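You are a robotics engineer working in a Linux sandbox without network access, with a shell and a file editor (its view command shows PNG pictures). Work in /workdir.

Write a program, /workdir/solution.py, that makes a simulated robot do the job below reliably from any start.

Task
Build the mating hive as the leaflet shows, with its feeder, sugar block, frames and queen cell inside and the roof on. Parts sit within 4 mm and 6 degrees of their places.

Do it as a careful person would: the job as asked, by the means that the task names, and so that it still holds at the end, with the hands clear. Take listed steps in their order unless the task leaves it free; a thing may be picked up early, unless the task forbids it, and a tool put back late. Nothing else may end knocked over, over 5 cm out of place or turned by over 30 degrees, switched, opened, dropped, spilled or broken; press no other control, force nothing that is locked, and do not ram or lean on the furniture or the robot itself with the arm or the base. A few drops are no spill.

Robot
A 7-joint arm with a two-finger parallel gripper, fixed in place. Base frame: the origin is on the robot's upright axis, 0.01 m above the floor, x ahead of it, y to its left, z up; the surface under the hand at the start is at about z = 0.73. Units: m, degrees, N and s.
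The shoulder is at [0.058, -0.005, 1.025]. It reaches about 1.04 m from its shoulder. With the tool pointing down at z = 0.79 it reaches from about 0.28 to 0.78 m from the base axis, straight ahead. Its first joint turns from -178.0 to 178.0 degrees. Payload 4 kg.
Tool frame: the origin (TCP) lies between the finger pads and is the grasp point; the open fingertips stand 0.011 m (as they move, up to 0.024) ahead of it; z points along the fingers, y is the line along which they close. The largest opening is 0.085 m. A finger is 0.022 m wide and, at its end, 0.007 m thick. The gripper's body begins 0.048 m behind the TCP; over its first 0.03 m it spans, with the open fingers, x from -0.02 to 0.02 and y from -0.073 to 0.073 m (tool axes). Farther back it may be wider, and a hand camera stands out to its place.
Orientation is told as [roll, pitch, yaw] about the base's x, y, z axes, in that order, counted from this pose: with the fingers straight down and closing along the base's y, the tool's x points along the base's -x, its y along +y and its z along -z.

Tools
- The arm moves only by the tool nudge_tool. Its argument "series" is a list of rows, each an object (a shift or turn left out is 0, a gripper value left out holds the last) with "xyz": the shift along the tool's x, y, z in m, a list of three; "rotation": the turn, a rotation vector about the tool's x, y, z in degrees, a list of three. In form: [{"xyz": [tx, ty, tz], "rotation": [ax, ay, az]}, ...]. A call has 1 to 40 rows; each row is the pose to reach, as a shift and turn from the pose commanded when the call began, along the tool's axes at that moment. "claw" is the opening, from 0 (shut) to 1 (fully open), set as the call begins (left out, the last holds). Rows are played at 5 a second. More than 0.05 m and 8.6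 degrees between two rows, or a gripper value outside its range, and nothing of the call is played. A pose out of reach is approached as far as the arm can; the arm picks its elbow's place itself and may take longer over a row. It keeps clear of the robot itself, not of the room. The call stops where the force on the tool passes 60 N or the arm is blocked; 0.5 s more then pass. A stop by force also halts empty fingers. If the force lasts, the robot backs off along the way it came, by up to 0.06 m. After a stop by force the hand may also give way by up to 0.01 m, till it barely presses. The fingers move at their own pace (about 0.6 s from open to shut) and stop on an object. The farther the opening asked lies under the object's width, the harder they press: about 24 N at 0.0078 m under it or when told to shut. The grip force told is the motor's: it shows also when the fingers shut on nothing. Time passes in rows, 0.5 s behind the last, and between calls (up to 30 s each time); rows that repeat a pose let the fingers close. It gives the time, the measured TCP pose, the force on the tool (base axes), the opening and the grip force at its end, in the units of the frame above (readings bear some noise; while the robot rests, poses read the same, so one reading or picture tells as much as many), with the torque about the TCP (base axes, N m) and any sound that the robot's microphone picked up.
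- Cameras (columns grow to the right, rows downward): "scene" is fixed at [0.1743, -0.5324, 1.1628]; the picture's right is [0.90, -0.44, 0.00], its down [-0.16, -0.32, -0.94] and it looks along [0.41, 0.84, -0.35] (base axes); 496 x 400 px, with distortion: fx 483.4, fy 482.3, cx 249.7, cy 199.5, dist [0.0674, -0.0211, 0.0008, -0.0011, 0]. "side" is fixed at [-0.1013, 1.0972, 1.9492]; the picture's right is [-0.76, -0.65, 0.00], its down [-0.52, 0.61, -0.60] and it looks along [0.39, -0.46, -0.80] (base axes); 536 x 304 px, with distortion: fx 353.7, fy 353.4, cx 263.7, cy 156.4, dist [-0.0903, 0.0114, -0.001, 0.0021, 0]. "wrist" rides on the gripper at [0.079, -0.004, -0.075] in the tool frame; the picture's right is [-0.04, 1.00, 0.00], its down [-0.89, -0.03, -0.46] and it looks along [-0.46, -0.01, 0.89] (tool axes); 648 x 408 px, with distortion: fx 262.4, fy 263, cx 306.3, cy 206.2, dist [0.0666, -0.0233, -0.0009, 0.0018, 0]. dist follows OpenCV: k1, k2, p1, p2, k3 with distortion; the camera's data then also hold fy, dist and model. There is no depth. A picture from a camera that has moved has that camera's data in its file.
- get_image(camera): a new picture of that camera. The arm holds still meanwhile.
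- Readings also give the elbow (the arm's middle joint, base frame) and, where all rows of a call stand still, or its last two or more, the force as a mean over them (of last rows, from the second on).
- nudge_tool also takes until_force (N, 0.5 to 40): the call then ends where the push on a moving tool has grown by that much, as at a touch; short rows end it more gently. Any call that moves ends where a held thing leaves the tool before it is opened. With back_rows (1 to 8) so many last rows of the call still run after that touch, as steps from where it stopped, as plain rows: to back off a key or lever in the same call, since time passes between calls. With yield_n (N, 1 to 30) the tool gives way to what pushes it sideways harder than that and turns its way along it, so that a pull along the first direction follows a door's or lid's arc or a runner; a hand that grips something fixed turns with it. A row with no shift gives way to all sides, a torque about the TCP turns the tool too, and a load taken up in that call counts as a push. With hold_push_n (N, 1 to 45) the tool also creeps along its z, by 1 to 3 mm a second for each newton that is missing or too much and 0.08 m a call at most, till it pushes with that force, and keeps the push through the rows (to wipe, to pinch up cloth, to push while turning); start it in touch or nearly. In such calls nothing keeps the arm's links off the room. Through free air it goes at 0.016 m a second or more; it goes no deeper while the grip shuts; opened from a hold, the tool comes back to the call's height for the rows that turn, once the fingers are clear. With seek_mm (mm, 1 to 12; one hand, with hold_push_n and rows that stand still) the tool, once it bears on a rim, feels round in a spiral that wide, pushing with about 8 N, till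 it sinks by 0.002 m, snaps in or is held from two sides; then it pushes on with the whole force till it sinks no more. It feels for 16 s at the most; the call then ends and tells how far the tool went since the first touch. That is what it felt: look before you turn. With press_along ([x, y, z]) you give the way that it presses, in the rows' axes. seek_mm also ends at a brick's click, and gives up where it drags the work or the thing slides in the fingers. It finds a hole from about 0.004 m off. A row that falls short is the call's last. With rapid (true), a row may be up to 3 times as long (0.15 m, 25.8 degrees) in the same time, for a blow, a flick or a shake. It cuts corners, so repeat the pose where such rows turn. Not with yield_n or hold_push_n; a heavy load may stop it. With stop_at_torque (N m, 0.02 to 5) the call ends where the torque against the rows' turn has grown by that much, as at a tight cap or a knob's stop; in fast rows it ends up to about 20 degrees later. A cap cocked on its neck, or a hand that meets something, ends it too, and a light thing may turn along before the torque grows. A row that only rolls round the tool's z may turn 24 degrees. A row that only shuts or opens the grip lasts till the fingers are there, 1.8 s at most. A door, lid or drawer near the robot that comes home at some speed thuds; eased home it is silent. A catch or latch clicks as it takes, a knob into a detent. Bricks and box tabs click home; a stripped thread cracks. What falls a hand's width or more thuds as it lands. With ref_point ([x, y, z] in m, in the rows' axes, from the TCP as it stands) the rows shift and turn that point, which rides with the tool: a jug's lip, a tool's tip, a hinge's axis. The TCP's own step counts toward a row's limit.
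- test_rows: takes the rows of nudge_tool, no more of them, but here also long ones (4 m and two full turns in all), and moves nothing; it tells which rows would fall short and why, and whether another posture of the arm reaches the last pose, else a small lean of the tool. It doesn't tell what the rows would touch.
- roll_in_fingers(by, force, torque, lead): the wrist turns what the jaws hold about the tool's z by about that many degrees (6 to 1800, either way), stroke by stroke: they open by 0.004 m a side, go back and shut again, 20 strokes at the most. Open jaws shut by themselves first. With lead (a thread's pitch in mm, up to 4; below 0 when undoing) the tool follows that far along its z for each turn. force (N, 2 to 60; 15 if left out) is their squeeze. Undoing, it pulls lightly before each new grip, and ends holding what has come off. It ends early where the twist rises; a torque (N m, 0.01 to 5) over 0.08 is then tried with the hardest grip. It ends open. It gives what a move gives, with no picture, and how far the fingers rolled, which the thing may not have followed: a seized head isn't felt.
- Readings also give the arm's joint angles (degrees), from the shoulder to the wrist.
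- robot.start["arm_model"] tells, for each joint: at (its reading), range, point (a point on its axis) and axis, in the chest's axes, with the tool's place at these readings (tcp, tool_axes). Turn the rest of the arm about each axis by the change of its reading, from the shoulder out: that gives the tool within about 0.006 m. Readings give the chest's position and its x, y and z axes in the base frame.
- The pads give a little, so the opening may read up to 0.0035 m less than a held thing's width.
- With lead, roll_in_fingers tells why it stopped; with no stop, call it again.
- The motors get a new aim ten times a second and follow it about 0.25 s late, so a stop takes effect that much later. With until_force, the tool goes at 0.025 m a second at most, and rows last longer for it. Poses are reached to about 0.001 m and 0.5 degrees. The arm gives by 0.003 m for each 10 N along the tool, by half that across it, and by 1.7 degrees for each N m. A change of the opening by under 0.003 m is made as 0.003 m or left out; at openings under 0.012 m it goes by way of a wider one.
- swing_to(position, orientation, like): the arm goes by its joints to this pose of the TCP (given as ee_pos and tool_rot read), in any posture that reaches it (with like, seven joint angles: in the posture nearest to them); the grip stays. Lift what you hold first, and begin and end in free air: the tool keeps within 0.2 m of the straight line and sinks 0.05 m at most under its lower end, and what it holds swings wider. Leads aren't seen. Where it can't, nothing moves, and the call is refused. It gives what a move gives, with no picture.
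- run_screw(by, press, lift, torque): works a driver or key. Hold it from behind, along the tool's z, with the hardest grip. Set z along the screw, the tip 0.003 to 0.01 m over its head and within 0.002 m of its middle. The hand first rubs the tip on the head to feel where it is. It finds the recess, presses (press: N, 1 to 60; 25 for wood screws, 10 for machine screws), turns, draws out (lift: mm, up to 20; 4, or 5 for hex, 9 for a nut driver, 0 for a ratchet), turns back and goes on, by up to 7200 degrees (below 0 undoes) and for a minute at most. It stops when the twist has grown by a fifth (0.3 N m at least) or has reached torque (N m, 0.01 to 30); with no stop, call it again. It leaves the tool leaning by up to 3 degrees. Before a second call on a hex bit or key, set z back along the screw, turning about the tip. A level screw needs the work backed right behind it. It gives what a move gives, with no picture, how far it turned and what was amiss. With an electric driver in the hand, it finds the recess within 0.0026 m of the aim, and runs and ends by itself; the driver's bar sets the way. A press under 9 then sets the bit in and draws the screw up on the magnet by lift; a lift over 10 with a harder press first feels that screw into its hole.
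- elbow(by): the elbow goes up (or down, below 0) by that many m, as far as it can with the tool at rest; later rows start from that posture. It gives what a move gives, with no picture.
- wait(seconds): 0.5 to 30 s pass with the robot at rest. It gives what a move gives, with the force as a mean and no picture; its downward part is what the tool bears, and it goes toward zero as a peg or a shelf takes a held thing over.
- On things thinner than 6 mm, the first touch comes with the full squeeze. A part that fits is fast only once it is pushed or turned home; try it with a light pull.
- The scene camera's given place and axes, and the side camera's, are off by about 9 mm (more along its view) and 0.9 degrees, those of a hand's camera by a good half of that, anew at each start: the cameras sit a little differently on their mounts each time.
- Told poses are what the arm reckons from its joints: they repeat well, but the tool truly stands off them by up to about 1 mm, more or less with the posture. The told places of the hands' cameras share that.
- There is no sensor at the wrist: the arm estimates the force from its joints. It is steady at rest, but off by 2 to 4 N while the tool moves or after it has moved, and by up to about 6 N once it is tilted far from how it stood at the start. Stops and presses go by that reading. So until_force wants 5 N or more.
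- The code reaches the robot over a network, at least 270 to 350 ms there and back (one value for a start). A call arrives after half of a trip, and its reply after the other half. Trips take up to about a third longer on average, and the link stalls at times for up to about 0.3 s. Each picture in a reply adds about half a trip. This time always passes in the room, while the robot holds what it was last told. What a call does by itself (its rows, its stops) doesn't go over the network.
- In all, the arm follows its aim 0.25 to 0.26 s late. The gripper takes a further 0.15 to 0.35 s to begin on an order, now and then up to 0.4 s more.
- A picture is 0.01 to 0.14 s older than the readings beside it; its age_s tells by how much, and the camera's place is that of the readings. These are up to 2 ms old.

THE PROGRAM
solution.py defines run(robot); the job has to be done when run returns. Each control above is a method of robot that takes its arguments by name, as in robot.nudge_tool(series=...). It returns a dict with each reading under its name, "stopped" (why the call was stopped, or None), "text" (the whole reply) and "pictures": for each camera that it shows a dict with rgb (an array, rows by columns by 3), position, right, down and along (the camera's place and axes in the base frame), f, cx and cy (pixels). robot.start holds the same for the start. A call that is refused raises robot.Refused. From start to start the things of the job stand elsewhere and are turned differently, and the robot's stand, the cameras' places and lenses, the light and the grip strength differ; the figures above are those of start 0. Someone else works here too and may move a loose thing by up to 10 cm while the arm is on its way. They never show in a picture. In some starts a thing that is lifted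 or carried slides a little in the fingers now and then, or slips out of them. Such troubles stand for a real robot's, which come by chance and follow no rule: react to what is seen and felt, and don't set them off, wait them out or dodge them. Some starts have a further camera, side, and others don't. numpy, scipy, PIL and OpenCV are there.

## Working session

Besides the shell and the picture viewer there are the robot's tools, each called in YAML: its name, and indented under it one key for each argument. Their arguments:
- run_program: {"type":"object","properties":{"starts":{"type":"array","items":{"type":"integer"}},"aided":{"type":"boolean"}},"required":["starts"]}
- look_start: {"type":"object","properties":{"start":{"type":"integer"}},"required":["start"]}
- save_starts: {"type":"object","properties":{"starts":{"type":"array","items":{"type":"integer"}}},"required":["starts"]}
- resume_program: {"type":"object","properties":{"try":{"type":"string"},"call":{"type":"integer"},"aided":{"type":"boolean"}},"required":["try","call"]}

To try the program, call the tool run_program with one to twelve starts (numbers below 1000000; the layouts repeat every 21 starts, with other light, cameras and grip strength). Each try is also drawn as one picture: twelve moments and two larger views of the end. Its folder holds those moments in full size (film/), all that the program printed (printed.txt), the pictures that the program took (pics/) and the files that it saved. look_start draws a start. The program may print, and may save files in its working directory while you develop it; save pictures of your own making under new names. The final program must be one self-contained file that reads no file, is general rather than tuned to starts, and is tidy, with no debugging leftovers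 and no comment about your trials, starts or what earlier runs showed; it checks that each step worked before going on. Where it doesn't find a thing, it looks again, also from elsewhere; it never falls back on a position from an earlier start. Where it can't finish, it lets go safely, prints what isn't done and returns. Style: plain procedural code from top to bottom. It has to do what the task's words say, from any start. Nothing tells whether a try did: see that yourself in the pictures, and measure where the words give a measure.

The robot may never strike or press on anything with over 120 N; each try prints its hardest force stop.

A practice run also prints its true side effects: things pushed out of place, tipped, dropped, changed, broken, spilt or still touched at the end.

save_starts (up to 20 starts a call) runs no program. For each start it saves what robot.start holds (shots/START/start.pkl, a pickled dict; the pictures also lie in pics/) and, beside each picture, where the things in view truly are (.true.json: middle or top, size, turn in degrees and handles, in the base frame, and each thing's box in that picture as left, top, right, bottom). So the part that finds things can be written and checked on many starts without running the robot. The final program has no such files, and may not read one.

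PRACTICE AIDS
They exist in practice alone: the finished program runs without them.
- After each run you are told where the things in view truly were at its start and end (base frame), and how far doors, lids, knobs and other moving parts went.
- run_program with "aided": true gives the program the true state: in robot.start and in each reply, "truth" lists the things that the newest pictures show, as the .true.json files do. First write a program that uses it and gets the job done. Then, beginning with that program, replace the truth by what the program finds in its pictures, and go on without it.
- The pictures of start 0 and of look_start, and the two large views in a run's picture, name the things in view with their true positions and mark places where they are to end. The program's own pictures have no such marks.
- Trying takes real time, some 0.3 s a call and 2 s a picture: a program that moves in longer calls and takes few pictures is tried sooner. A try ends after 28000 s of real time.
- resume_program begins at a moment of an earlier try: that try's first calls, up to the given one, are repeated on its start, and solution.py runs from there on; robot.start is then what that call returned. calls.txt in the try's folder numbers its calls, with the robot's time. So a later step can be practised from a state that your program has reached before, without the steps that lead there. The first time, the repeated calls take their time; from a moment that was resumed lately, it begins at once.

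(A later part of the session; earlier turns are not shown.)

```bash
cd /workdir && ls && cat mk.sh ed.py && wc -l src/*.py && cat src/a_geom.py src/b_models.py
```

```text
__pycache__
aid.py
cal.pkl
d1.py
dev.py
ed.py
ex1.py
ex2.py
ex3.py
ex4.py
ex_lib.py
fake.py
fit0.py
fit1.py
fit2.py
g1.py
g2.py
kin.py
lay.py
lib0.py
mk.sh
p1.py
p2.py
p3.py
pics
rect.py
runs
shots
solution.py
src
start0
t.py
t1.py
t2.py
tl.py
v
vt.py
#!/bin/sh
cd /workdir; cat src/*.py "$@" > solution.py; python -m py_compile solution.py && wc -l solution.py
import re,glob
def _f(f): return glob.glob('/workdir/src/%s_*.py'%f)[0] if len(f)==1 else f
def sub(f,a,b,n=1):
    f=_f(f); s=open(f).read(); assert s.count(a)>=1,(f,a); open(f,'w').write(s.replace(a,b) if n==0 else s.replace(a,b,n))
def fn(f,name,new):
    f=_f(f); s=open(f).read(); m=re.search(r'^(@\S+\n)?def %s\(.*?(?=\n\n\n|\n*\Z)'%name,s,re.S|re.M); assert m,name
    open(f,'w').write((s[:m.start()]+new.strip('\n')+s[m.end():]).replace('\n'*6,'\n'*3))
   79 src/a_geom.py
  123 src/b_models.py
  353 src/c_vision.py
  223 src/d_motion.py
  260 src/e_plan.py
  135 src/f_look.py
  112 src/g_find.py
  234 src/h_job.py
 1519 total
import functools
import itertools
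import re

import cv2
import numpy as np
from scipy.spatial import ConvexHull, cKDTree
from scipy.spatial.transform import Rotation

MM = 0.001
DEG = np.pi / 180
UP = np.array([0.0, 0.0, 1.0])
FINGERS_DOWN = np.diag([-1.0, 1.0, -1.0])


# ---------------------------------------------------------------- poses (4 x 4 matrices)

def pose(position=(0, 0, 0), axes=np.eye(3)):
    T = np.eye(4)
    T[:3, :3], T[:3, 3] = axes, position
    return T


def spin(vector):
    return cv2.Rodrigues(np.array(vector, float))[0]


def turn_of(axes):
    return Rotation.from_matrix(axes[:3, :3]).as_rotvec()


def upright(position, yaw=0.0):
    return pose(position, spin([0, 0, yaw]))


def yaw_of(T):
    return np.arctan2(T[1, 0] - T[0, 1], T[0, 0] + T[1, 1])


def inv(T):
    return pose(-T[:3, :3].T @ T[:3, 3], T[:3, :3].T)


def put(T, points):
    return points @ T[:3, :3].T + T[:3, 3]


def shifted(T, by):
    return pose(T[:3, 3] + by, T[:3, :3])


def raised(T, by):
    return shifted(T, UP * by)


def nudged(T, step):
    """T shifted by step[:3] and turned about its own origin by step[3:], in its parent's axes."""
    return pose(T[:3, 3] + step[:3], spin(step[3:]) @ T[:3, :3])


def gap(A, B):
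    """The step that nudges A onto B."""
    return np.r_[B[:3, 3] - A[:3, 3], turn_of(B[:3, :3] @ A[:3, :3].T)]


def size(v):
    return np.linalg.norm(v, axis=-1)


def unit(v):
    return v / np.maximum(size(v), 1e-12)[..., None]


def dot(a, b):
    return np.sum(a * b, -1)


def grid(*axes):
    return np.stack(np.meshgrid(*axes, indexing="ij"), -1).reshape(-1, len(axes))


# ---------------------------------------------------------------- the shapes of the things (mm)

def block(x0, x1, y0, y1, z0, z1, colour=None, corner=0.0, rim=None, hole=False):
    """A box whose upright edges are rounded by `corner` and whose level edges by `rim`."""
    low, high = np.sort(np.array([[x0, y0, z0], [x1, y1, z1]]) * MM, axis=0)
    return dict(middle=(low + high) / 2, half=(high - low) / 2, colour=colour, hole=hole,
                corner=corner * MM, rim=(corner if rim is None else rim) * MM)


def slab(x, y, z0, z1, *rest, **more):
    return block(-x, x, -y, y, z0, z1, *rest, **more)


def disc(radius, z0, z1, colour=None, rim=0.0, x=0.0, hole=False):
    return block(x - radius, x + radius, -radius, radius, z0, z1, colour, radius, rim, hole)


NOTCHES = [(-74.8, 9.7), (-38.8, 9.7), (-2.9, 9.7), (28.0, 6.7)]
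TEETH = [-95.25] + [x + side * half for x, half in NOTCHES for side in (-1, 1)] + [95.25]
POST = [(110, 115.9, 44, 71, 122), (88.8, 110, 65.1, 71, 122),
        (95.8, 110, 50.9, 65.1, 116), (88.8, 99.7, 44, 54.8, 116)]
RAILS = [(100, 7.4), (60, 3.3), (20, 7.4), (-20, 5.9), (-60, 7.4), (-100, 5.9)]
SHAPES = {
    "floor": [block(-149.5, 118, -73, 73, 0, 16, "brown", 1.7),
              block(-148, -117.5, -40, 40, 16, 16.2, "blue"),
              block(46.6, 51.5, -36, 36, 16, 22.4, "wood")]
             + [block(a * x0, a * x1, b * y0, b * y1, 16, z, "wood", 0.3)
                for x0, x1, y0, y1, z in POST for a in (1, -1) for b in (1, -1)],
    "stand": [slab(122.3, 125, 0, 8, "brown", 1.0)]
             + [block(x + s * g, x + s * (g + 6.5), -93.5, -6.5, 8, 29.5, "brown")
                for x, g in RAILS for s in (1, -1)]
             + [block(-70, 70, y + s * 5.9, y + s * 12.4, 8, 29.5, "brown")
                for y in (60, 105) for s in (1, -1)],
    "leaflet": [slab(210, 148.5, -3, 0, "white")],
    "plug block": [slab(42, 22, 0, 34, "wood")],
    "feeder": [slab(23.6, 42.6, 0, 58, "orange", 5.1, 2.3),
               slab(20.7, 39.7, 3, 58, "orange", 2.0, 0.0, hole=True)],
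    "sugar block": [slab(18.5, 36, 0, 72, "white", 4.5)],
    "end wall": [slab(4.6, 50.3, 0, 100, "white", 0.9)],
    "entrance wall": [slab(4.6, 50.3, 0, 100, "blue", 0.9)],
    "side wall": [slab(95.25, 4.7, 0, 90, "green", 1.3)]
                 + [block(x0, x1, -4.7, 4.7, 90, 100, "green", 1.3)
                    for x0, x1 in zip(TEETH[::2], TEETH[1::2])],
    "frame": [slab(9.1, 64.5, 77.9, 87.6, "wood", 1.1), slab(3, 47.8, 0, 77.9)]
             + [block(-6.3, 6.3, s * 47.8, s * 53.5, 0, 77.9, "wood") for s in (1, -1)],
    "excluder": [slab(6.2, 64.5, 77.9, 87.6, "red", 1.1), slab(2.2, 53.3, 0, 77.9, "red")],
    "cover": [slab(109.1, 64.1, 0, 6, "wood", 0.45), slab(25.1, 7.8, 6, 22, "wood", 2.5),
              disc(7.2, 0, 6, "wood", x=-57.2, hole=True), disc(13.1, 0, 6, "wood", x=71.8, hole=True)],
    "bung": [disc(16.9, 5.6, 20, "brick", 0.8), disc(12, 0, 5.6)],
    "queen cell": [disc(10.5, 27.5, 42, "yellow", 0.8), disc(6.2, 19, 27.5, "yellow"), disc(4.5, 0, 19)],
    "roof": [slab(124.2, 79.4, 0, 41, "grey", 2.1), slab(39.3, 10, 41, 65, "wood", 3)],
}
ROUND = ("bung", "queen cell")
ONE_WAY = ("floor", "hive", "stand", "leaflet", "side wall", "cover")
TOPPLED = {"side wall": [(90, 0), (-90, 0)]}  # turns about x and y, degrees
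TOPPLED |= dict.fromkeys(("feeder", "sugar block"), [(0, 90), (90, 0), (180, 0), (0, -90), (-90, 0)])
TOPPLED |= dict.fromkeys(ROUND, [(0, 90), (180, 0)])
TOPPLED |= dict.fromkeys(("end wall", "entrance wall", "frame", "excluder"), [(0, 90)])


def fingertip(width):
    """How far the fingertips stand ahead of the TCP at this opening."""
    return np.sqrt(0.0575 ** 2 - (width / 2 - 0.0057) ** 2) - 0.033


def hand_shape(width):
    """The hand in the tool's axes; the last three blocks are the wrist and the camera."""
    h, t = width / 2 / MM, fingertip(width) / MM
    finger = [(11, h, h + 7.5, t - 16, t), (11, h, h + 12, t - 38, t - 16),
              (14, h + 1, h + 18, t - 46, t - 32), (19.5, h + 1, h + 31, t - 58, t - 42),
              (19.5, 6, max(h + 31, 64), -96, t - 58)]
    return ([block(-x, x, s * y0, s * y1, z0, z1) for x, y0, y1, z0, z1 in finger for s in (1, -1)]
            + [slab(20, 45, -100, -62), slab(38, 38, -150, -85), block(-60, -35, -20, 20, -128, -82),
               block(-46, 90, -48, 48, -320, -145), block(35, 70, -10, 10, -135, -95),
               block(65, 112, -27, 27, -120, -72)])


def solid(shape):
    return [b for b in shape if not b["hole"]]


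def boxes(shape, T):
    """The blocks of a shape at pose T, one to a row: middle, half size and axes."""
    rows = np.array([np.r_[b["middle"], b["half"], T[:3, :3].T.ravel()] for b in solid(shape)])
    rows[:, :3] = put(T, rows[:, :3])
    return rows


def corners(rows):
    signs = grid(*[[-1, 1]] * 3)
    return (rows[:, None, :3] + (signs * rows[:, None, 3:6]) @ rows[:, 6:].reshape(-1, 3, 3)).reshape(-1, 3)


def extent(kind, T=np.eye(4)):
    """The corners of the blocks of a thing at pose T."""
    return corners(boxes(SHAPES[kind], T))


def grounded(kind, T, z=0.0):
    """T, raised or lowered until the thing's lowest corner is at height z."""
    return raised(T, z - extent(kind, T)[:, 2].min())


def rests(kind):
    """The ways that a thing can lie on a level surface, upright first."""
    return [grounded(kind, pose(axes=spin([x * DEG, y * DEG, 0]))) for x, y in [(0, 0)] + TOPPLED.get(kind, [])]


def clearance(first, second, enough=0.02):
    """The least distance between two sets of boxes (by separating axes), up to `enough`."""
    spans = [dot(np.abs(r[:, 6:].reshape(-1, 3, 3)).swapaxes(1, 2), r[:, None, 3:6]) for r in (first, second)]
    apart = np.abs(first[:, None, :3] - second[:, :3]) - spans[0][:, None] - spans[1]
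    i, j = np.nonzero(apart.max(-1) < enough)
    if not len(i):
        return enough
    a, b = first[i, 6:].reshape(-1, 3, 3), second[j, 6:].reshape(-1, 3, 3)
    axes = np.concatenate([a, b, unit(np.cross(a[:, :, None], b[:, None])).reshape(-1, 9, 3)], 1)
    room = (np.abs(dot(axes, (first[i, :3] - second[j, :3])[:, None]))
            - dot(np.abs(axes @ a.swapaxes(1, 2)), first[i, None, 3:6])
            - dot(np.abs(axes @ b.swapaxes(1, 2)), second[j, None, 3:6]))
    return min(enough, np.where(size(axes) > 0.5, room, -1).max(1).min())
```

```bash
cd /workdir && cat src/c_vision.py src/d_motion.py
```

```text
# ---------------------------------------------------------------- edges of the shapes

OUTLINES = {}


def block_edges(b):
    """Points along a block's edges, one to a row: point, direction, both faces' normals, rounding."""
    rows, axes, half, side = [], np.eye(3), b["half"], -1 if b["hole"] else 1
    for along in range(2 if b["hole"] else 3):
        i, j = [k for k in range(3) if k != along]
        rounding, cut = (b["corner"], b["rim"]) if along == 2 else (b["rim"], b["corner"])
        count = int(2 * (half[along] - cut) / (3 * MM))
        for t, p, q in grid((np.arange(count) + 0.5) / max(count, 1) * 2 - 1, [1, -1], [1, -1]):
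            point = axes[along] * t * (half[along] - cut) + p * half[i] * axes[i] + q * half[j] * axes[j]
            rows.append(np.r_[point, axes[along], side * p * axes[i], q * axes[j], rounding])
    count = int(b["corner"] * np.pi / 2 / (1.5 * MM))
    for t, q in grid((np.arange(4 * count * (count > 1)) + 0.5) / max(count, 1) * np.pi / 2, [1, -1]):
        out = np.array([np.cos(t), np.sin(t), 0])
        point = np.sign(out) * (half - b["corner"]) + out * b["corner"] + q * half[2] * UP
        rows.append(np.r_[point, np.cross(UP, out), side * out, q * UP, b["rim"]])
    rows = np.array(rows)
    rows[:, :3] += b["middle"]
    return rows[rows[:, 11] > 0] if b["hole"] else rows


def inside(shape, points):
    hit = np.zeros(len(points), bool)
    for b in solid(shape):
        out, corner = np.abs(points - b["middle"]) - b["half"], b["corner"] * (b["corner"] > 2 * MM)
        hit |= (out < 1e-9).all(1) & (size(np.maximum(out[:, :2] + corner, 0)) <= corner + 1e-9)
    return hit


def outline(kind):
    if kind not in OUTLINES:
        OUTLINES[kind] = shape_edges(SHAPES[kind])
    return OUTLINES[kind]


def shape_edges(shape):
    """The edges of a whole shape: the outer ones, and the inner ones where one block stands on another."""
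    parts = [block_edges(b) for b in shape]
    owner = np.repeat(np.arange(len(shape)), [len(p) for p in parts])
    point, along, a, b, rounding = np.split(np.concatenate(parts), [3, 6, 9, 12], axis=1)
    both, beside, beyond = (inside(shape, point + 0.1 * MM * way) for way in (a + b, a - b, b - a))
    hole = np.array([s["hole"] for s in shape])[owner]
    inner = both & beyond & ~beside & ~hole
    keep = inner | hole | ~(both | beside | beyond)
    b[inner], rounding[inner] = -b[inner], 0
    colour = np.array([s["colour"] or "" for s in shape])[owner]
    edges = dict(point=point, along=along, a=a, b=b, rounding=rounding, inner=inner, colour=colour)
    return {name: values[keep] for name, values in edges.items()}


def top_edges(edges, T):
    """Which edges bound a coloured face that looks up, and the way out of that face at each."""
    a, b = edges["a"] @ T[:3, :3].T, edges["b"] @ T[:3, :3].T
    top = (np.maximum(a[:, 2], b[:, 2]) > 0.4) & ~edges["inner"] & (edges["colour"] != "")
    return top, np.where(a[:, 2:] > b[:, 2:], b, a)


def hidden(shape, T, eye, points):
    """Which of these points a shape at pose T hides from the eye."""
    eye, points, hit = put(inv(T), eye), put(inv(T), points), np.zeros(len(points), bool)
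    slope = 1 / (eye - points + 1e-12)
    for b in solid(shape):
        half = b["half"] - 0.3 * (b["rim"] + b["corner"] * (1 - UP))
        first, second = (b["middle"] - half - points) * slope, (b["middle"] + half - points) * slope
        enter, leave = np.minimum(first, second).max(1), np.maximum(first, second).min(1)
        hit |= (enter < leave) & (leave > 0) & (enter < 1)
    return hit


# ---------------------------------------------------------------- edges in a picture

WAYS = 12
COLOURS = {  # ranges of hue, saturation and value
    "wood": (10, 62, 0.08, 0.68, 0.24, 1), "brown": (8, 55, 0.25, 0.8, 0.07, 0.75),
    "brick": (-5, 40, 0.25, 0.78, 0.18, 0.75), "orange": (10, 43, 0.5, 1, 0.3, 1),
    "yellow": (36, 70, 0.35, 1, 0.5, 1), "green": (90, 165, 0.14, 1, 0.12, 1),
    "blue": (195, 245, 0.22, 1, 0.2, 1), "red": (-20, 17, 0.5, 1, 0.25, 1),
    "white": (-60, 300, 0, 0.25, 0.5, 1), "grey": (-60, 300, 0, 0.25, 0.25, 0.9)}


def camera_pose(shot):
    axes = np.array([shot["right"], shot["down"], shot["along"]], float).T
    return pose(shot["position"], Rotation.from_matrix(axes).as_matrix())


def picture_edges(image, valid):
    """Edge points to a fraction of a pixel, with the angle of each one's normal."""
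    smooth = cv2.GaussianBlur(image, (0, 0), 0.6)
    dx, dy = (cv2.Scharr(smooth, cv2.CV_32F, k, 1 - k) / 32 for k in (1, 0))
    xx, yy, xy = dot(dx, dx), dot(dy, dy), dot(dx, dy)
    strength = np.sqrt((xx + yy + np.hypot(xx - yy, 2 * xy)) / 2)
    cosine, sine = (cv2.GaussianBlur(m, (0, 0), 1.0) for m in (xx - yy, 2 * xy))
    least = np.maximum(0.2 * cv2.dilate(strength, np.ones((5, 5))),
                       np.maximum(2.5 + 0.02 * smooth.mean(2), 2.5 * np.percentile(strength, 30)))
    v, u = np.nonzero(valid & (strength > least))
    du = (cosine[v, u] > 0).astype(int)
    before, here, after = (strength[v + k * (1 - du), u + k * du] for k in (-1, 0, 1))
    shift = 0.5 * (before - after) / np.minimum(before - 2 * here + after, -1e-6)
    peak = (here >= before) & (here > after)
    return (np.c_[u + shift * du, v + shift * (1 - du)][peak],
            np.arctan2(sine[v, u], cosine[v, u])[peak] / 2 % np.pi)


def colour_maps(image):
    hsv = cv2.cvtColor(np.clip(image / 255, 0, 1), cv2.COLOR_RGB2HSV)
    hsv[..., 0] = (hsv[..., 0] + 60) % 360 - 60
    return {name: cv2.inRange(hsv, limits[::2], limits[1::2]) > 0 for name, limits in COLOURS.items()}


def edge_keys(pixels, angles):
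    return np.c_[pixels, 2 * np.cos(2 * angles), 2 * np.sin(2 * angles)]


def make_view(shot, width):
    """A picture of the hand's camera without its distortion, with its edges and the distances to them."""
    rows, columns = shot["rgb"].shape[:2]
    lens = np.array([[shot["f"], 0, shot["cx"] - 0.5], [0, shot.get("fy", shot["f"]), shot["cy"] - 0.5], [0, 0, 1]])
    maps = cv2.initUndistortRectifyMap(lens, np.array(shot.get("dist", [0] * 5), float), None, lens,
                                       (columns, rows), cv2.CV_32FC1)
    image = cv2.remap(shot["rgb"].astype(np.float32), *maps, cv2.INTER_CUBIC, borderMode=cv2.BORDER_REPLICATE)
    valid = cv2.erode(cv2.remap(np.ones((rows, columns), np.uint8), *maps, cv2.INTER_NEAREST),
                      np.ones((7, 7)), borderValue=0) > 0
    pixels, angles = picture_edges(image, valid)
    distance = np.empty((WAYS, rows, columns), np.uint8)
    for k in range(WAYS):
        u, v = np.rint(pixels[np.cos(2 * (angles - np.pi * k / WAYS)) > np.cos(1.8 * np.pi / WAYS)]).astype(int).T
        free = np.ones((rows, columns), np.uint8)
        free[v, u] = 0
        distance[k] = np.minimum(8 * cv2.distanceTransform(free, cv2.DIST_L2, 5), 255)
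    return dict(told=camera_pose(shot), width=width, lens=lens, valid=valid, pixels=pixels, angles=angles,
                tree=cKDTree(edge_keys(pixels, angles)), distance=distance, colours=colour_maps(image))


def eye_of(view):
    return view["told"] @ NOW["eye fix"]


def tool_of(view):
    return view["told"] @ inv(NOW["mount"])


def project(view, points):
    seen = put(inv(eye_of(view)), points) @ view["lens"].T
    return seen[:, :2] / np.maximum(seen[:, 2:], 1e-6)


def look_up(image, pixels):
    """The values of an image at these pixels, 0 outside it."""
    u, v = np.rint(np.clip(pixels, -1, 1e4)).astype(int).T
    rows, columns = image.shape
    return image[v % rows, u % columns] * ((u >= 0) & (u < columns) & (v >= 0) & (v < rows))


# ---------------------------------------------------------------- fitting a shape to pictures

def sight(view, kind, T, others):
    """The edge points of a thing at pose T that this view should show, and how they move with the pose."""
    edges, eye = outline(kind), eye_of(view)
    a, b, along = (edges[name] @ T[:3, :3].T for name in ("a", "b", "along"))
    core = put(T, edges["point"]) - edges["rounding"] * (a + b)
    toward = unit(eye[:3, 3] - core)
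    facing = np.c_[dot(a, toward), dot(b, toward)]
    border = facing.prod(1) < 0
    out = unit(np.cross(along, toward))
    out = np.where(border[:, None], out * np.sign(dot(out, a + b))[:, None], unit(a + b))
    points = core + edges["rounding"] * out
    pixels = project(view, points)
    shown = np.where(edges["inner"], facing.min(1), facing.max(1)) > 0
    shown &= (border | (edges["rounding"][:, 0] < 1.8 * MM)) & (size(np.cross(along, toward)) > 0.15)
    index = np.flatnonzero(shown & look_up(view["valid"], pixels) & (dot(toward, eye[:3, 2]) < -0.2))
    blockers = [(hand_shape(view["width"])[:-3], tool_of(view)), (SHAPES[kind], T)]
    for shape, place in blockers + [(SHAPES[o["kind"]], o["pose"]) for o in others]:
        index = index[~hidden(shape, place, eye[:3, 3], points[index] + 0.3 * MM * out[index])]
    points, pixels = points[index], pixels[index]
    rates = np.stack([project(view, points + 1e-5 * e) - pixels for e in np.eye(3)], -1) / 1e-5
    tangent = dot(rates, along[index, None])
    normal = unit(tangent) @ [[0, 1], [-1, 0]]
    weight = np.where(border, 1.0, np.where(edges["inner"], 0.3, 0.5))[index] * np.minimum(size(tangent) / 1500, 1)
    top, outward = top_edges(edges, T)
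    within = project(view, points - (edges["rounding"][index] + 2.2 * MM) * outward[index])
    colour = np.where(top, edges["colour"], "")[index]
    paint = [look_up(view["colours"][name], within[colour == name]) for name in set(colour) - {""}]
    return dict(view=view, index=index, points=points, pixels=pixels, normal=normal, weight=weight,
                angle=np.arctan2(normal[:, 1], normal[:, 0]) % np.pi,
                rates=np.concatenate([rates, np.cross((points - T[:3, 3])[:, None], rates)], -1),
                paint=np.concatenate(paint + [[]]))


def best_step(sights, spans):
    """Of all steps within ± the rows of `spans`, the one that brings most edge points onto edges."""
    counts = [21 if span.any() else 1 for span in spans]
    steps = grid(*[np.linspace(-1, 1, n) for n in counts]).astype(np.float32)
    score = -0.02 * size(steps) * sum(s["weight"].sum() for s in sights)
    for s in sights:
        every = 1 + len(s["weight"]) * len(sights) // 400
        moves = (s["rates"][::every] @ spans.T).astype(np.float32)
        blur = 8 * np.maximum(0.8, np.abs(dot(moves.swapaxes(1, 2), s["normal"][::every, None])).max(1) / 16)
        maps = s["view"]["distance"]
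        u, v = (np.clip(steps @ moves[:, k].T + np.float32(s["pixels"][::every, k] + 0.5), 0,
                        maps.shape[2 - k] - 1).astype(np.int32) for k in (0, 1))
        far = maps[np.rint(s["angle"][::every] / np.pi * WAYS).astype(int) % WAYS, v, u] / np.float32(blur)
        score = score + every * (1 / (1 + far * far)) @ s["weight"][::every]
    return steps[np.argmax(score)] @ spans


def misses(s, pixels):
    """How far across each expected edge the nearest like edge lies in the picture (px)."""
    view = s["view"]
    far, nearest = view["tree"].query(edge_keys(pixels, s["angle"]), distance_upper_bound=3.5)
    nearest = np.minimum(nearest, len(view["pixels"]) - 1)
    alike = np.isfinite(far) & (np.cos(2 * (view["angles"][nearest] - s["angle"])) > np.cos(36 * DEG))
    return np.where(alike, dot(view["pixels"][nearest] - pixels, s["normal"]), 9.0)


def crowded(s):
    """Edge points with a parallel edge so close by that the picture runs the two together."""
    i, j = cKDTree(s["pixels"]).query_pairs(6, output_type="ndarray").T
    apart = np.abs(dot(s["pixels"][i] - s["pixels"][j], s["normal"][i]))
    close = (np.abs(dot(s["normal"][i], s["normal"][j])) > 0.997) & (apart > 0.4) & (apart < 2.6)
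    return np.isin(np.arange(len(s["pixels"])), np.r_[i[close], j[close]])


def fit(views, kind, T, others, spans, doubt):
    """The pose near T at which a thing agrees best with the views.

    `spans` holds the three steps within which it is sought, `doubt` the covariance of T's error."""
    first, trust = T, np.linalg.inv(doubt)
    for scale in (1.0, 0.3):
        T = nudged(T, best_step([sight(view, kind, T, others) for view in views], spans * scale))
    for limits in ((1.6, 1.2, 1.2), (1.0, 0.7, 0.7, 0.7)):
        sights, seen_at = [sight(view, kind, T, others) for view in views], T
        weights = [s["weight"] * np.where(crowded(s), 0.1, 1) for s in sights]
        for limit in limits:
            knowledge, pull, agreed, sharp = trust.copy(), trust @ gap(T, first), 0.0, 0.0
            for s, weight in zip(sights, weights):
                miss = misses(s, project(s["view"], put(T @ inv(seen_at), s["points"])))
                rates = dot(s["rates"].swapaxes(1, 2), s["normal"][:, None])
                weight = 2 * weight / (1 + (miss / limit) ** 2) ** 2 * (miss < 9)
                knowledge += rates.T @ (rates * weight[:, None])
                pull += rates.T @ (weight * miss)
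                agreed += s["weight"] @ (np.abs(miss) < 1.0)
                sharp += s["weight"] @ (1 / (1 + 4 * miss ** 2))
            T = nudged(T, np.linalg.solve(knowledge, pull))
    expected = sum(s["weight"].sum() for s in sights)
    paint = np.concatenate([s["paint"] for s in sights])
    return dict(pose=T, doubt=np.linalg.inv(knowledge), support=agreed / (expected + 1), expected=expected,
                sharp=sharp / (expected + 1), paint=(paint.sum() + 1) / (len(paint) + 1))


def spread(shift, height, tilt, turn):
    return np.diag(np.square([shift, shift, height, tilt * DEG, tilt * DEG, turn * DEG]))


def level_spans(kind, within):
    """Steps of a thing over the table that move none of its points much farther than `within`."""
    radius = size(outline(kind)["point"][:, :2]).max()
    return np.diag([within, within, 0, 0, 0, min(within / radius, 12 * DEG) * (kind not in ROUND)])[[0, 1, 5]]


def hand_eye(views, places):
    """The true mount of the camera, from one thing's poses in several views; also its pose and the worst miss."""
    fix, T = NOW["eye fix"], places[0]
    seen = [inv(eye_of(view)) @ place for view, place in zip(views, places)]
    scale = np.array([0.5 * MM] * 3 + [0.1 * DEG] * 3)

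    def errors(x):
        moved = nudged(fix, x[:6])
        return np.concatenate([gap(nudged(T, x[6:]), view["told"] @ moved @ C) / scale
                               for view, C in zip(views, seen)] + [gap(np.eye(4), moved) / scale / 8])

    for _ in range(3):
        left = errors(np.zeros(12))
        step = np.linalg.lstsq(np.array([left - errors(1e-5 * e) for e in np.eye(12)]).T / 1e-5, left, rcond=None)[0]
        fix, T = nudged(fix, step[:6]), nudged(T, step[6:])
    return fix, T, np.abs(errors(np.zeros(12))[:-6]).max()


# ---------------------------------------------------------------- searching a picture for a shape

CELL = 3 * MM
HEADINGS = 24


def on_level(view, pixels, z):
    """Where the rays through these pixels meet the level plane at height z."""
    eye = eye_of(view)
    rays = np.c_[pixels, np.ones(len(pixels))] @ np.linalg.inv(view["lens"]).T @ eye[:3, :3].T
    return eye[:3, 3] + rays * ((z - eye[2, 3]) / np.minimum(rays[:, 2], -1e-3))[:, None]


def level_edges(view, colour, z, origin, count):
    """Maps of the plane at height z, one for each heading: how near a border of this colour faces that way."""
    maps = np.zeros((HEADINGS, count, count), np.uint16)
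    normal = np.c_[np.cos(view["angles"]), np.sin(view["angles"])]
    for side in (1, -1):
        ours = look_up(view["colours"][colour], view["pixels"] - 1.8 * side * normal)
        pixels, out = view["pixels"][ours], side * normal[ours]
        points = on_level(view, pixels, z)
        along = on_level(view, pixels + out @ [[0, 1], [-1, 0]], z) - points
        heading = (np.arctan2(along[:, 1], along[:, 0]) / (2 * np.pi) + 0.25) * HEADINGS
        cells = np.rint((points[:, :2] - origin) / CELL)
        keep = ((cells >= 0) & (cells < count)).all(1)
        for offset in (0, 1):
            maps[(np.floor(heading[keep]).astype(int) + offset) % HEADINGS, *cells[keep].astype(int).T] = 1
    return [m + cv2.dilate(m, np.ones((3, 3))) + cv2.dilate(m, np.ones((5, 5))) for m in maps]


def search(view, kind, rest, within, count):
    """The likeliest poses of a thing that lies like `rest`, with any yaw and within a square around it."""
    edges = outline(kind)
    top, outward = top_edges(edges, rest)
    index = np.flatnonzero(top & (np.abs(edges["along"] @ rest[2, :3]) < 0.1))
    index = index[~hidden(SHAPES[kind], rest, rest[:3, 3] + 50 * UP, put(rest, edges["point"][index]) + MM * UP)]
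    index = index[::1 + len(index) // 110]
    points, heading = edges["point"][index] @ rest[:3, :3].T, np.arctan2(outward[index, 1], outward[index, 0])
    radius = size(points[:, :2]).max()
    half, rim = int(within / CELL), int(radius / CELL) + 2
    levels = [(colour, round(z / CELL) * CELL) for colour, z in zip(edges["colour"][index], points[:, 2])]
    maps = {level: level_edges(view, level[0], rest[2, 3] + level[1], rest[:2, 3] - (half + rim) * CELL,
                               2 * (half + rim) + 1) for level in set(levels)}
    turns = symmetries(kind, rest)
    yaws = np.arange(0, 2 * np.pi / turns, min(1.5 * CELL / radius, 12 * DEG))
    best = np.zeros((2, 2 * half + 1, 2 * half + 1), np.uint16)
    best_yaw = np.zeros(best.shape)
    for yaw in yaws:
        cells = np.rint(points @ spin([0, 0, yaw]).T / CELL).astype(int) + rim
        ways = np.rint((heading + yaw) / (2 * np.pi) * HEADINGS).astype(int) % HEADINGS
        score = np.zeros(best.shape[1:], np.uint16)
        for level, way, (i, j, _) in zip(levels, ways, cells):
            score += maps[level][way][i:i + len(score), j:j + len(score)]
        side = int(yaw >= np.pi)
        best_yaw[side][score > best[side]] = yaw
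        np.maximum(best[side], score, out=best[side])
    found = []
    for _ in range(count):
        side, i, j = np.unravel_index(np.argmax(best), best.shape)
        step = np.array([(i - half) * CELL, (j - half) * CELL, 0, 0, 0, best_yaw[side, i, j]])
        found.append((best[side, i, j] / (3 * len(index)), nudged(rest, step)))
        best[side, max(i - 5, 0):i + 6, max(j - 5, 0):j + 6] = 0
    return found


def symmetries(kind, T):
    """In how many yaws a thing that lies like T looks the same."""
    if kind in ROUND:
        return 36 if T[2, 2] > 0.9 else 1
    return 2 if kind not in ONE_WAY and T[2, 2] > 0.9 else 1


# ---------------------------------------------------------------- what is known

NOW = {}  # the arm, the camera's mount, the table's height, the thing in the hand
THINGS = []  # each with its kind and pose; "seat" in the floor's axes once built in, "grip" in the tool's while held


class Trouble(Exception):
    """A step didn't work out."""


def all_of(kind):
    return [thing for thing in THINGS if thing["kind"] == kind]


def all_but(*some):
    return [thing for thing in THINGS if not any(thing is one for one in some)]


def boxes_of(things):
    """The boxes that the hand has to keep clear of: the table and these things."""
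    rows = [boxes([slab(3000, 3000, -50, 0)], pose(UP * NOW["table"]))]
    for thing in things:
        rows.append(boxes(SHAPES[thing["kind"]], thing["pose"]))
        if thing["kind"] == "leaflet":
            rows[-1][:, 3:6] += 0.012
    return np.concatenate(rows)


def moved_boxes(rows, T):
    return np.c_[put(T, rows[:, :3]), rows[:, 3:6], (rows[:, 6:].reshape(-1, 3) @ T[:3, :3].T).reshape(-1, 9)]


def carried(width, kind=None, grip=None):
    """The boxes of the hand and of what it holds, in the tool's axes."""
    return np.concatenate([boxes(hand_shape(width), np.eye(4))] + ([boxes(SHAPES[kind], grip)] if kind else []))


def load():
    held = NOW["held"]
    return carried(NOW["width"], held["kind"], held["grip"]) if held else carried(NOW["width"])


def room_along(way, rows, obstacles):
    return min(clearance(moved_boxes(rows, T), obstacles) for T in way)


# ---------------------------------------------------------------- ways of the arm

SHOULDER = np.array([0.06, 0.0, 1.025])
UPPER_ARM, FOREARM, HAND = 0.4208, 0.3143, 0.3095
FULL_OPENING = 0.085
HEADROOM = 0.16


def posture(T):
    """With the elbow up: the distance from shoulder to wrist, the wrist's bend and roll, and the elbow's sway."""
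    fingers = T[..., :3, 2]
    reach = T[..., :3, 3] - HAND * fingers - SHOULDER
    stretch, ahead, aside = size(reach), unit(reach), unit(np.cross(UP, reach))
    level = np.clip((stretch ** 2 + FOREARM ** 2 - UPPER_ARM ** 2) / (2 * stretch * FOREARM), -1, 1)[..., None]
    forearm = ahead * level + np.cross(aside, ahead) * np.sqrt(1 - level ** 2)
    under = np.cross(aside, forearm)
    straight = np.maximum(0.3 - dot(fingers, under), 0)
    hinge = np.cross(forearm, fingers + straight[..., None] * under)
    return (stretch, np.arccos(np.clip(dot(forearm, fingers), -1, 1)),
            np.arctan2(dot(hinge, T[..., :3, 0]), -dot(hinge, T[..., :3, 1])),
            straight * (0.5 + 2 * np.abs(dot(fingers, aside))))


def strain(T):
    """0 where the arm is at ease with this tool pose, above 1 where it can't take it."""
    stretch, bend, roll, sway = posture(T)
    return np.max([sway, (stretch - 0.68) / 0.042, (0.42 - stretch) / 0.1, (bend / DEG - 100) / 16,
                   (np.abs(roll) / DEG - 135) / 33], axis=0)


def polar(T):
    """A tool pose as bearing, radius, height, lean (about two axes) and roll; at roll 0 the camera is outward."""
    out = T[:2, 3] - SHOULDER[:2]
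    bearing = np.arctan2(out[1], out[0])
    axes = spin([0, 0, -bearing]) @ T[:3, :3]
    lean = unit(np.cross(axes[:, 2], UP)) * np.arccos(np.clip(-axes[2, 2], -1, 1))
    roll = yaw_of(spin(-lean) @ axes @ FINGERS_DOWN) % (2 * np.pi) - np.pi
    return np.r_[bearing, size(out), T[2, 3], lean[:2], roll]


def from_polar(bearing, radius, height, sway=0.0, lean=0.0, roll=0.0):
    return pose([SHOULDER[0] + radius * np.cos(bearing), SHOULDER[1] + radius * np.sin(bearing), height],
                spin([0, 0, bearing]) @ spin([sway, lean, 0]) @ spin([0, 0, roll + np.pi]) @ FINGERS_DOWN)


def eased(T):
    """T, leaning in or out about the TCP by as little as the arm needs to take it."""
    if strain(T) < 0.95:
        return T
    angles, across = np.arange(-50, 51), unit(np.cross(UP, T[:3, 3] - SHOULDER))
    options = np.tile(T, (len(angles), 1, 1))
    options[:, :3, :3] = Rotation.from_rotvec(np.outer(angles * DEG, across)).as_matrix() @ T[:3, :3]
    return options[np.argmin(np.abs(angles) + 1000 * np.maximum(strain(options) - 0.95, 0))]


def depth_under(T, rows):
    """How far the lowest of these boxes hangs below the height at which things are carried."""
    return NOW["table"] + HEADROOM - put(T, corners(rows))[:, 2].min()


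def way_out(T, rows, along=UP):
    """The way from T in a straight line to the height at which things are carried."""
    way = [T]
    while (depth := depth_under(way[-1], rows)) > MM:
        way.append(eased(shifted(T, way[-1][:3, 3] - T[:3, 3] + along * min(depth / along[2], 0.02))))
    return way


def way_across(A, B, rows):
    """A way round the robot from A to B, above the things on the table; None if there is none."""
    first, last, obstacles = polar(A), polar(B), boxes_of(all_but(NOW["held"]))
    height = max(first[2], last[2])
    detours = [[]] + [[np.r_[end[0], radius, height + rise, 0, 0, end[5]] for end in (first, last)]
                      for radius, rise in ((0.52, 0.0), (0.45, 0.1))]
    least = min(0.015, room_along([A, B], rows, obstacles) - 3 * MM)
    for detour in detours:
        stops, way = [first] + detour + [last], []
        for a, b in zip(stops, stops[1:]):
            count = 1 + int(np.max(np.abs(b - a) / [4 * DEG, 0.03, 0.03, 6 * DEG, 6 * DEG, 8 * DEG]))
            way += [from_polar(*between) for between in np.linspace(a, b, count + 1)[1:]]
        way = [eased(raised(T, max(depth_under(T, rows), 0))) for T in way[:-1]] + [B]
        steady = np.abs(np.diff(posture(np.array([A] + way))[2])).max() < 1
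        if steady and strain(np.array(way[:-1] or way)).max() < 1.1 and room_along(way, rows, obstacles) > least:
            return way
    return None


# ---------------------------------------------------------------- moving the arm

def note(reply):
    axes = Rotation.from_euler("xyz", reply["tool_rot"], degrees=True).as_matrix() @ FINGERS_DOWN
    NOW.update(tool=pose(reply["ee_pos"], axes), width=reply["gripper_width"], joints=reply["joint angles"],
               force=np.array(reply["wrist_force"]), stopped=reply["stopped"] or "")
    if NOW.get("held"):
        NOW["held"]["pose"] = NOW["tool"] @ NOW["held"]["grip"]


def play(robot, poses, **options):
    """One call of the arm through these tool poses; keeps track of the pose that is commanded."""
    start = NOW["aim"]
    steps = [inv(start) @ T for T in poses]
    reply = robot.nudge_tool(series=[dict(xyz=T[:3, 3].tolist(), rotation=(turn_of(T) / DEG).tolist())
                                     for T in steps], **options)
    note(reply)
    arrived = not NOW["stopped"] and "out of reach" not in reply["text"]
    NOW["aim"] = poses[-1] if arrived and "hold_push_n" not in options else NOW["tool"]
    if row := re.search(r"row (\d+).*row's line", NOW["stopped"]):
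        A, B = ([start] + list(poses))[int(row[1]) - 1:][:2]
        way = gap(A, B)
        NOW["aim"] = shifted(A, unit(way[:3]) * dot(gap(A, NOW["tool"])[:3], unit(way[:3])))
    return arrived


def glide(robot, poses, pace=0.03, turn=6.0, **options):
    """Go through these tool poses, by `pace` metres and `turn` degrees a row at most; False if stopped."""
    poses = [NOW["aim"]] + list(poses)
    legs = [gap(A, B) for A, B in zip(poses, poses[1:])]
    marks = np.r_[0, np.cumsum([max(size(g[:3]) / pace, size(g[3:]) / DEG / turn, 1e-6) for g in legs])]
    calls = int(marks[-1] // 37) + 1
    for call in range(calls):
        length = marks[-1] / calls
        speeds = np.ones(int(np.ceil(length)))
        if pace > 0.005 and length > 2:
            speeds = np.r_[0.4, speeds[1:], 0.6, 0.25]
        rows = []
        for mark in length * (call + np.cumsum(speeds) / speeds.sum()):
            k = min(np.searchsorted(marks, mark), len(legs)) - 1
            rows.append(nudged(poses[k], legs[k] * (mark - marks[k]) / (marks[k + 1] - marks[k])))
        if not play(robot, rows, **options):
            return False
    return True


def set_opening(robot, width):
    play(robot, [NOW["aim"]], claw=float(np.clip(width / FULL_OPENING, 0, 1)))


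def move(robot, poses, **options):
    """Go through these tool poses in free air, where the pose that is measured tells the one commanded."""
    if not glide(robot, poses, **options):
        raise Trouble(NOW["stopped"] or "the arm fell short")
    miss = gap(NOW["aim"], NOW["tool"])
    NOW["aim"] = nudged(NOW["aim"], miss if size(miss[:3]) > 0.002 or size(miss[3:]) > DEG else miss / 5)


def feel(robot, poses, pace=0.004, force=8):
    """Go through these tool poses slowly; False if the hand met something."""
    return glide(robot, poses, pace, 2.0, until_force=force)


def rise(robot):
    """Go straight up to the height at which things are carried."""
    way = way_out(NOW["aim"], load())
    if len(way) > 1:
        move(robot, way[1:], pace=0.012, turn=3.0)


def travel(robot, T):
    """Go to a tool pose above the things on the table."""
    rise(robot)
    way = way_across(NOW["aim"], T, load())
    if way is None:
        raise Trouble("no free way")
    move(robot, way, pace=0.035, turn=7.5)
    if abs(NOW["joints"][2]) > 30:
        note(robot.elbow(by=0.15))


def unwind(robot, T):
    """Take the plain posture, with the elbow up, at the tool pose T."""
    bearing, *_, roll = polar(T)
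    turn = Rotation.from_matrix(T[:3, :3] @ FINGERS_DOWN).as_euler("xyz", degrees=True)
    note(robot.swing_to(position=T[:3, 3].tolist(), orientation=turn.tolist(),
                        like=[bearing / DEG, 20, 0, 85, 0, 70, -roll / DEG]))
    NOW["aim"] = NOW["tool"] if NOW["stopped"] else T
```

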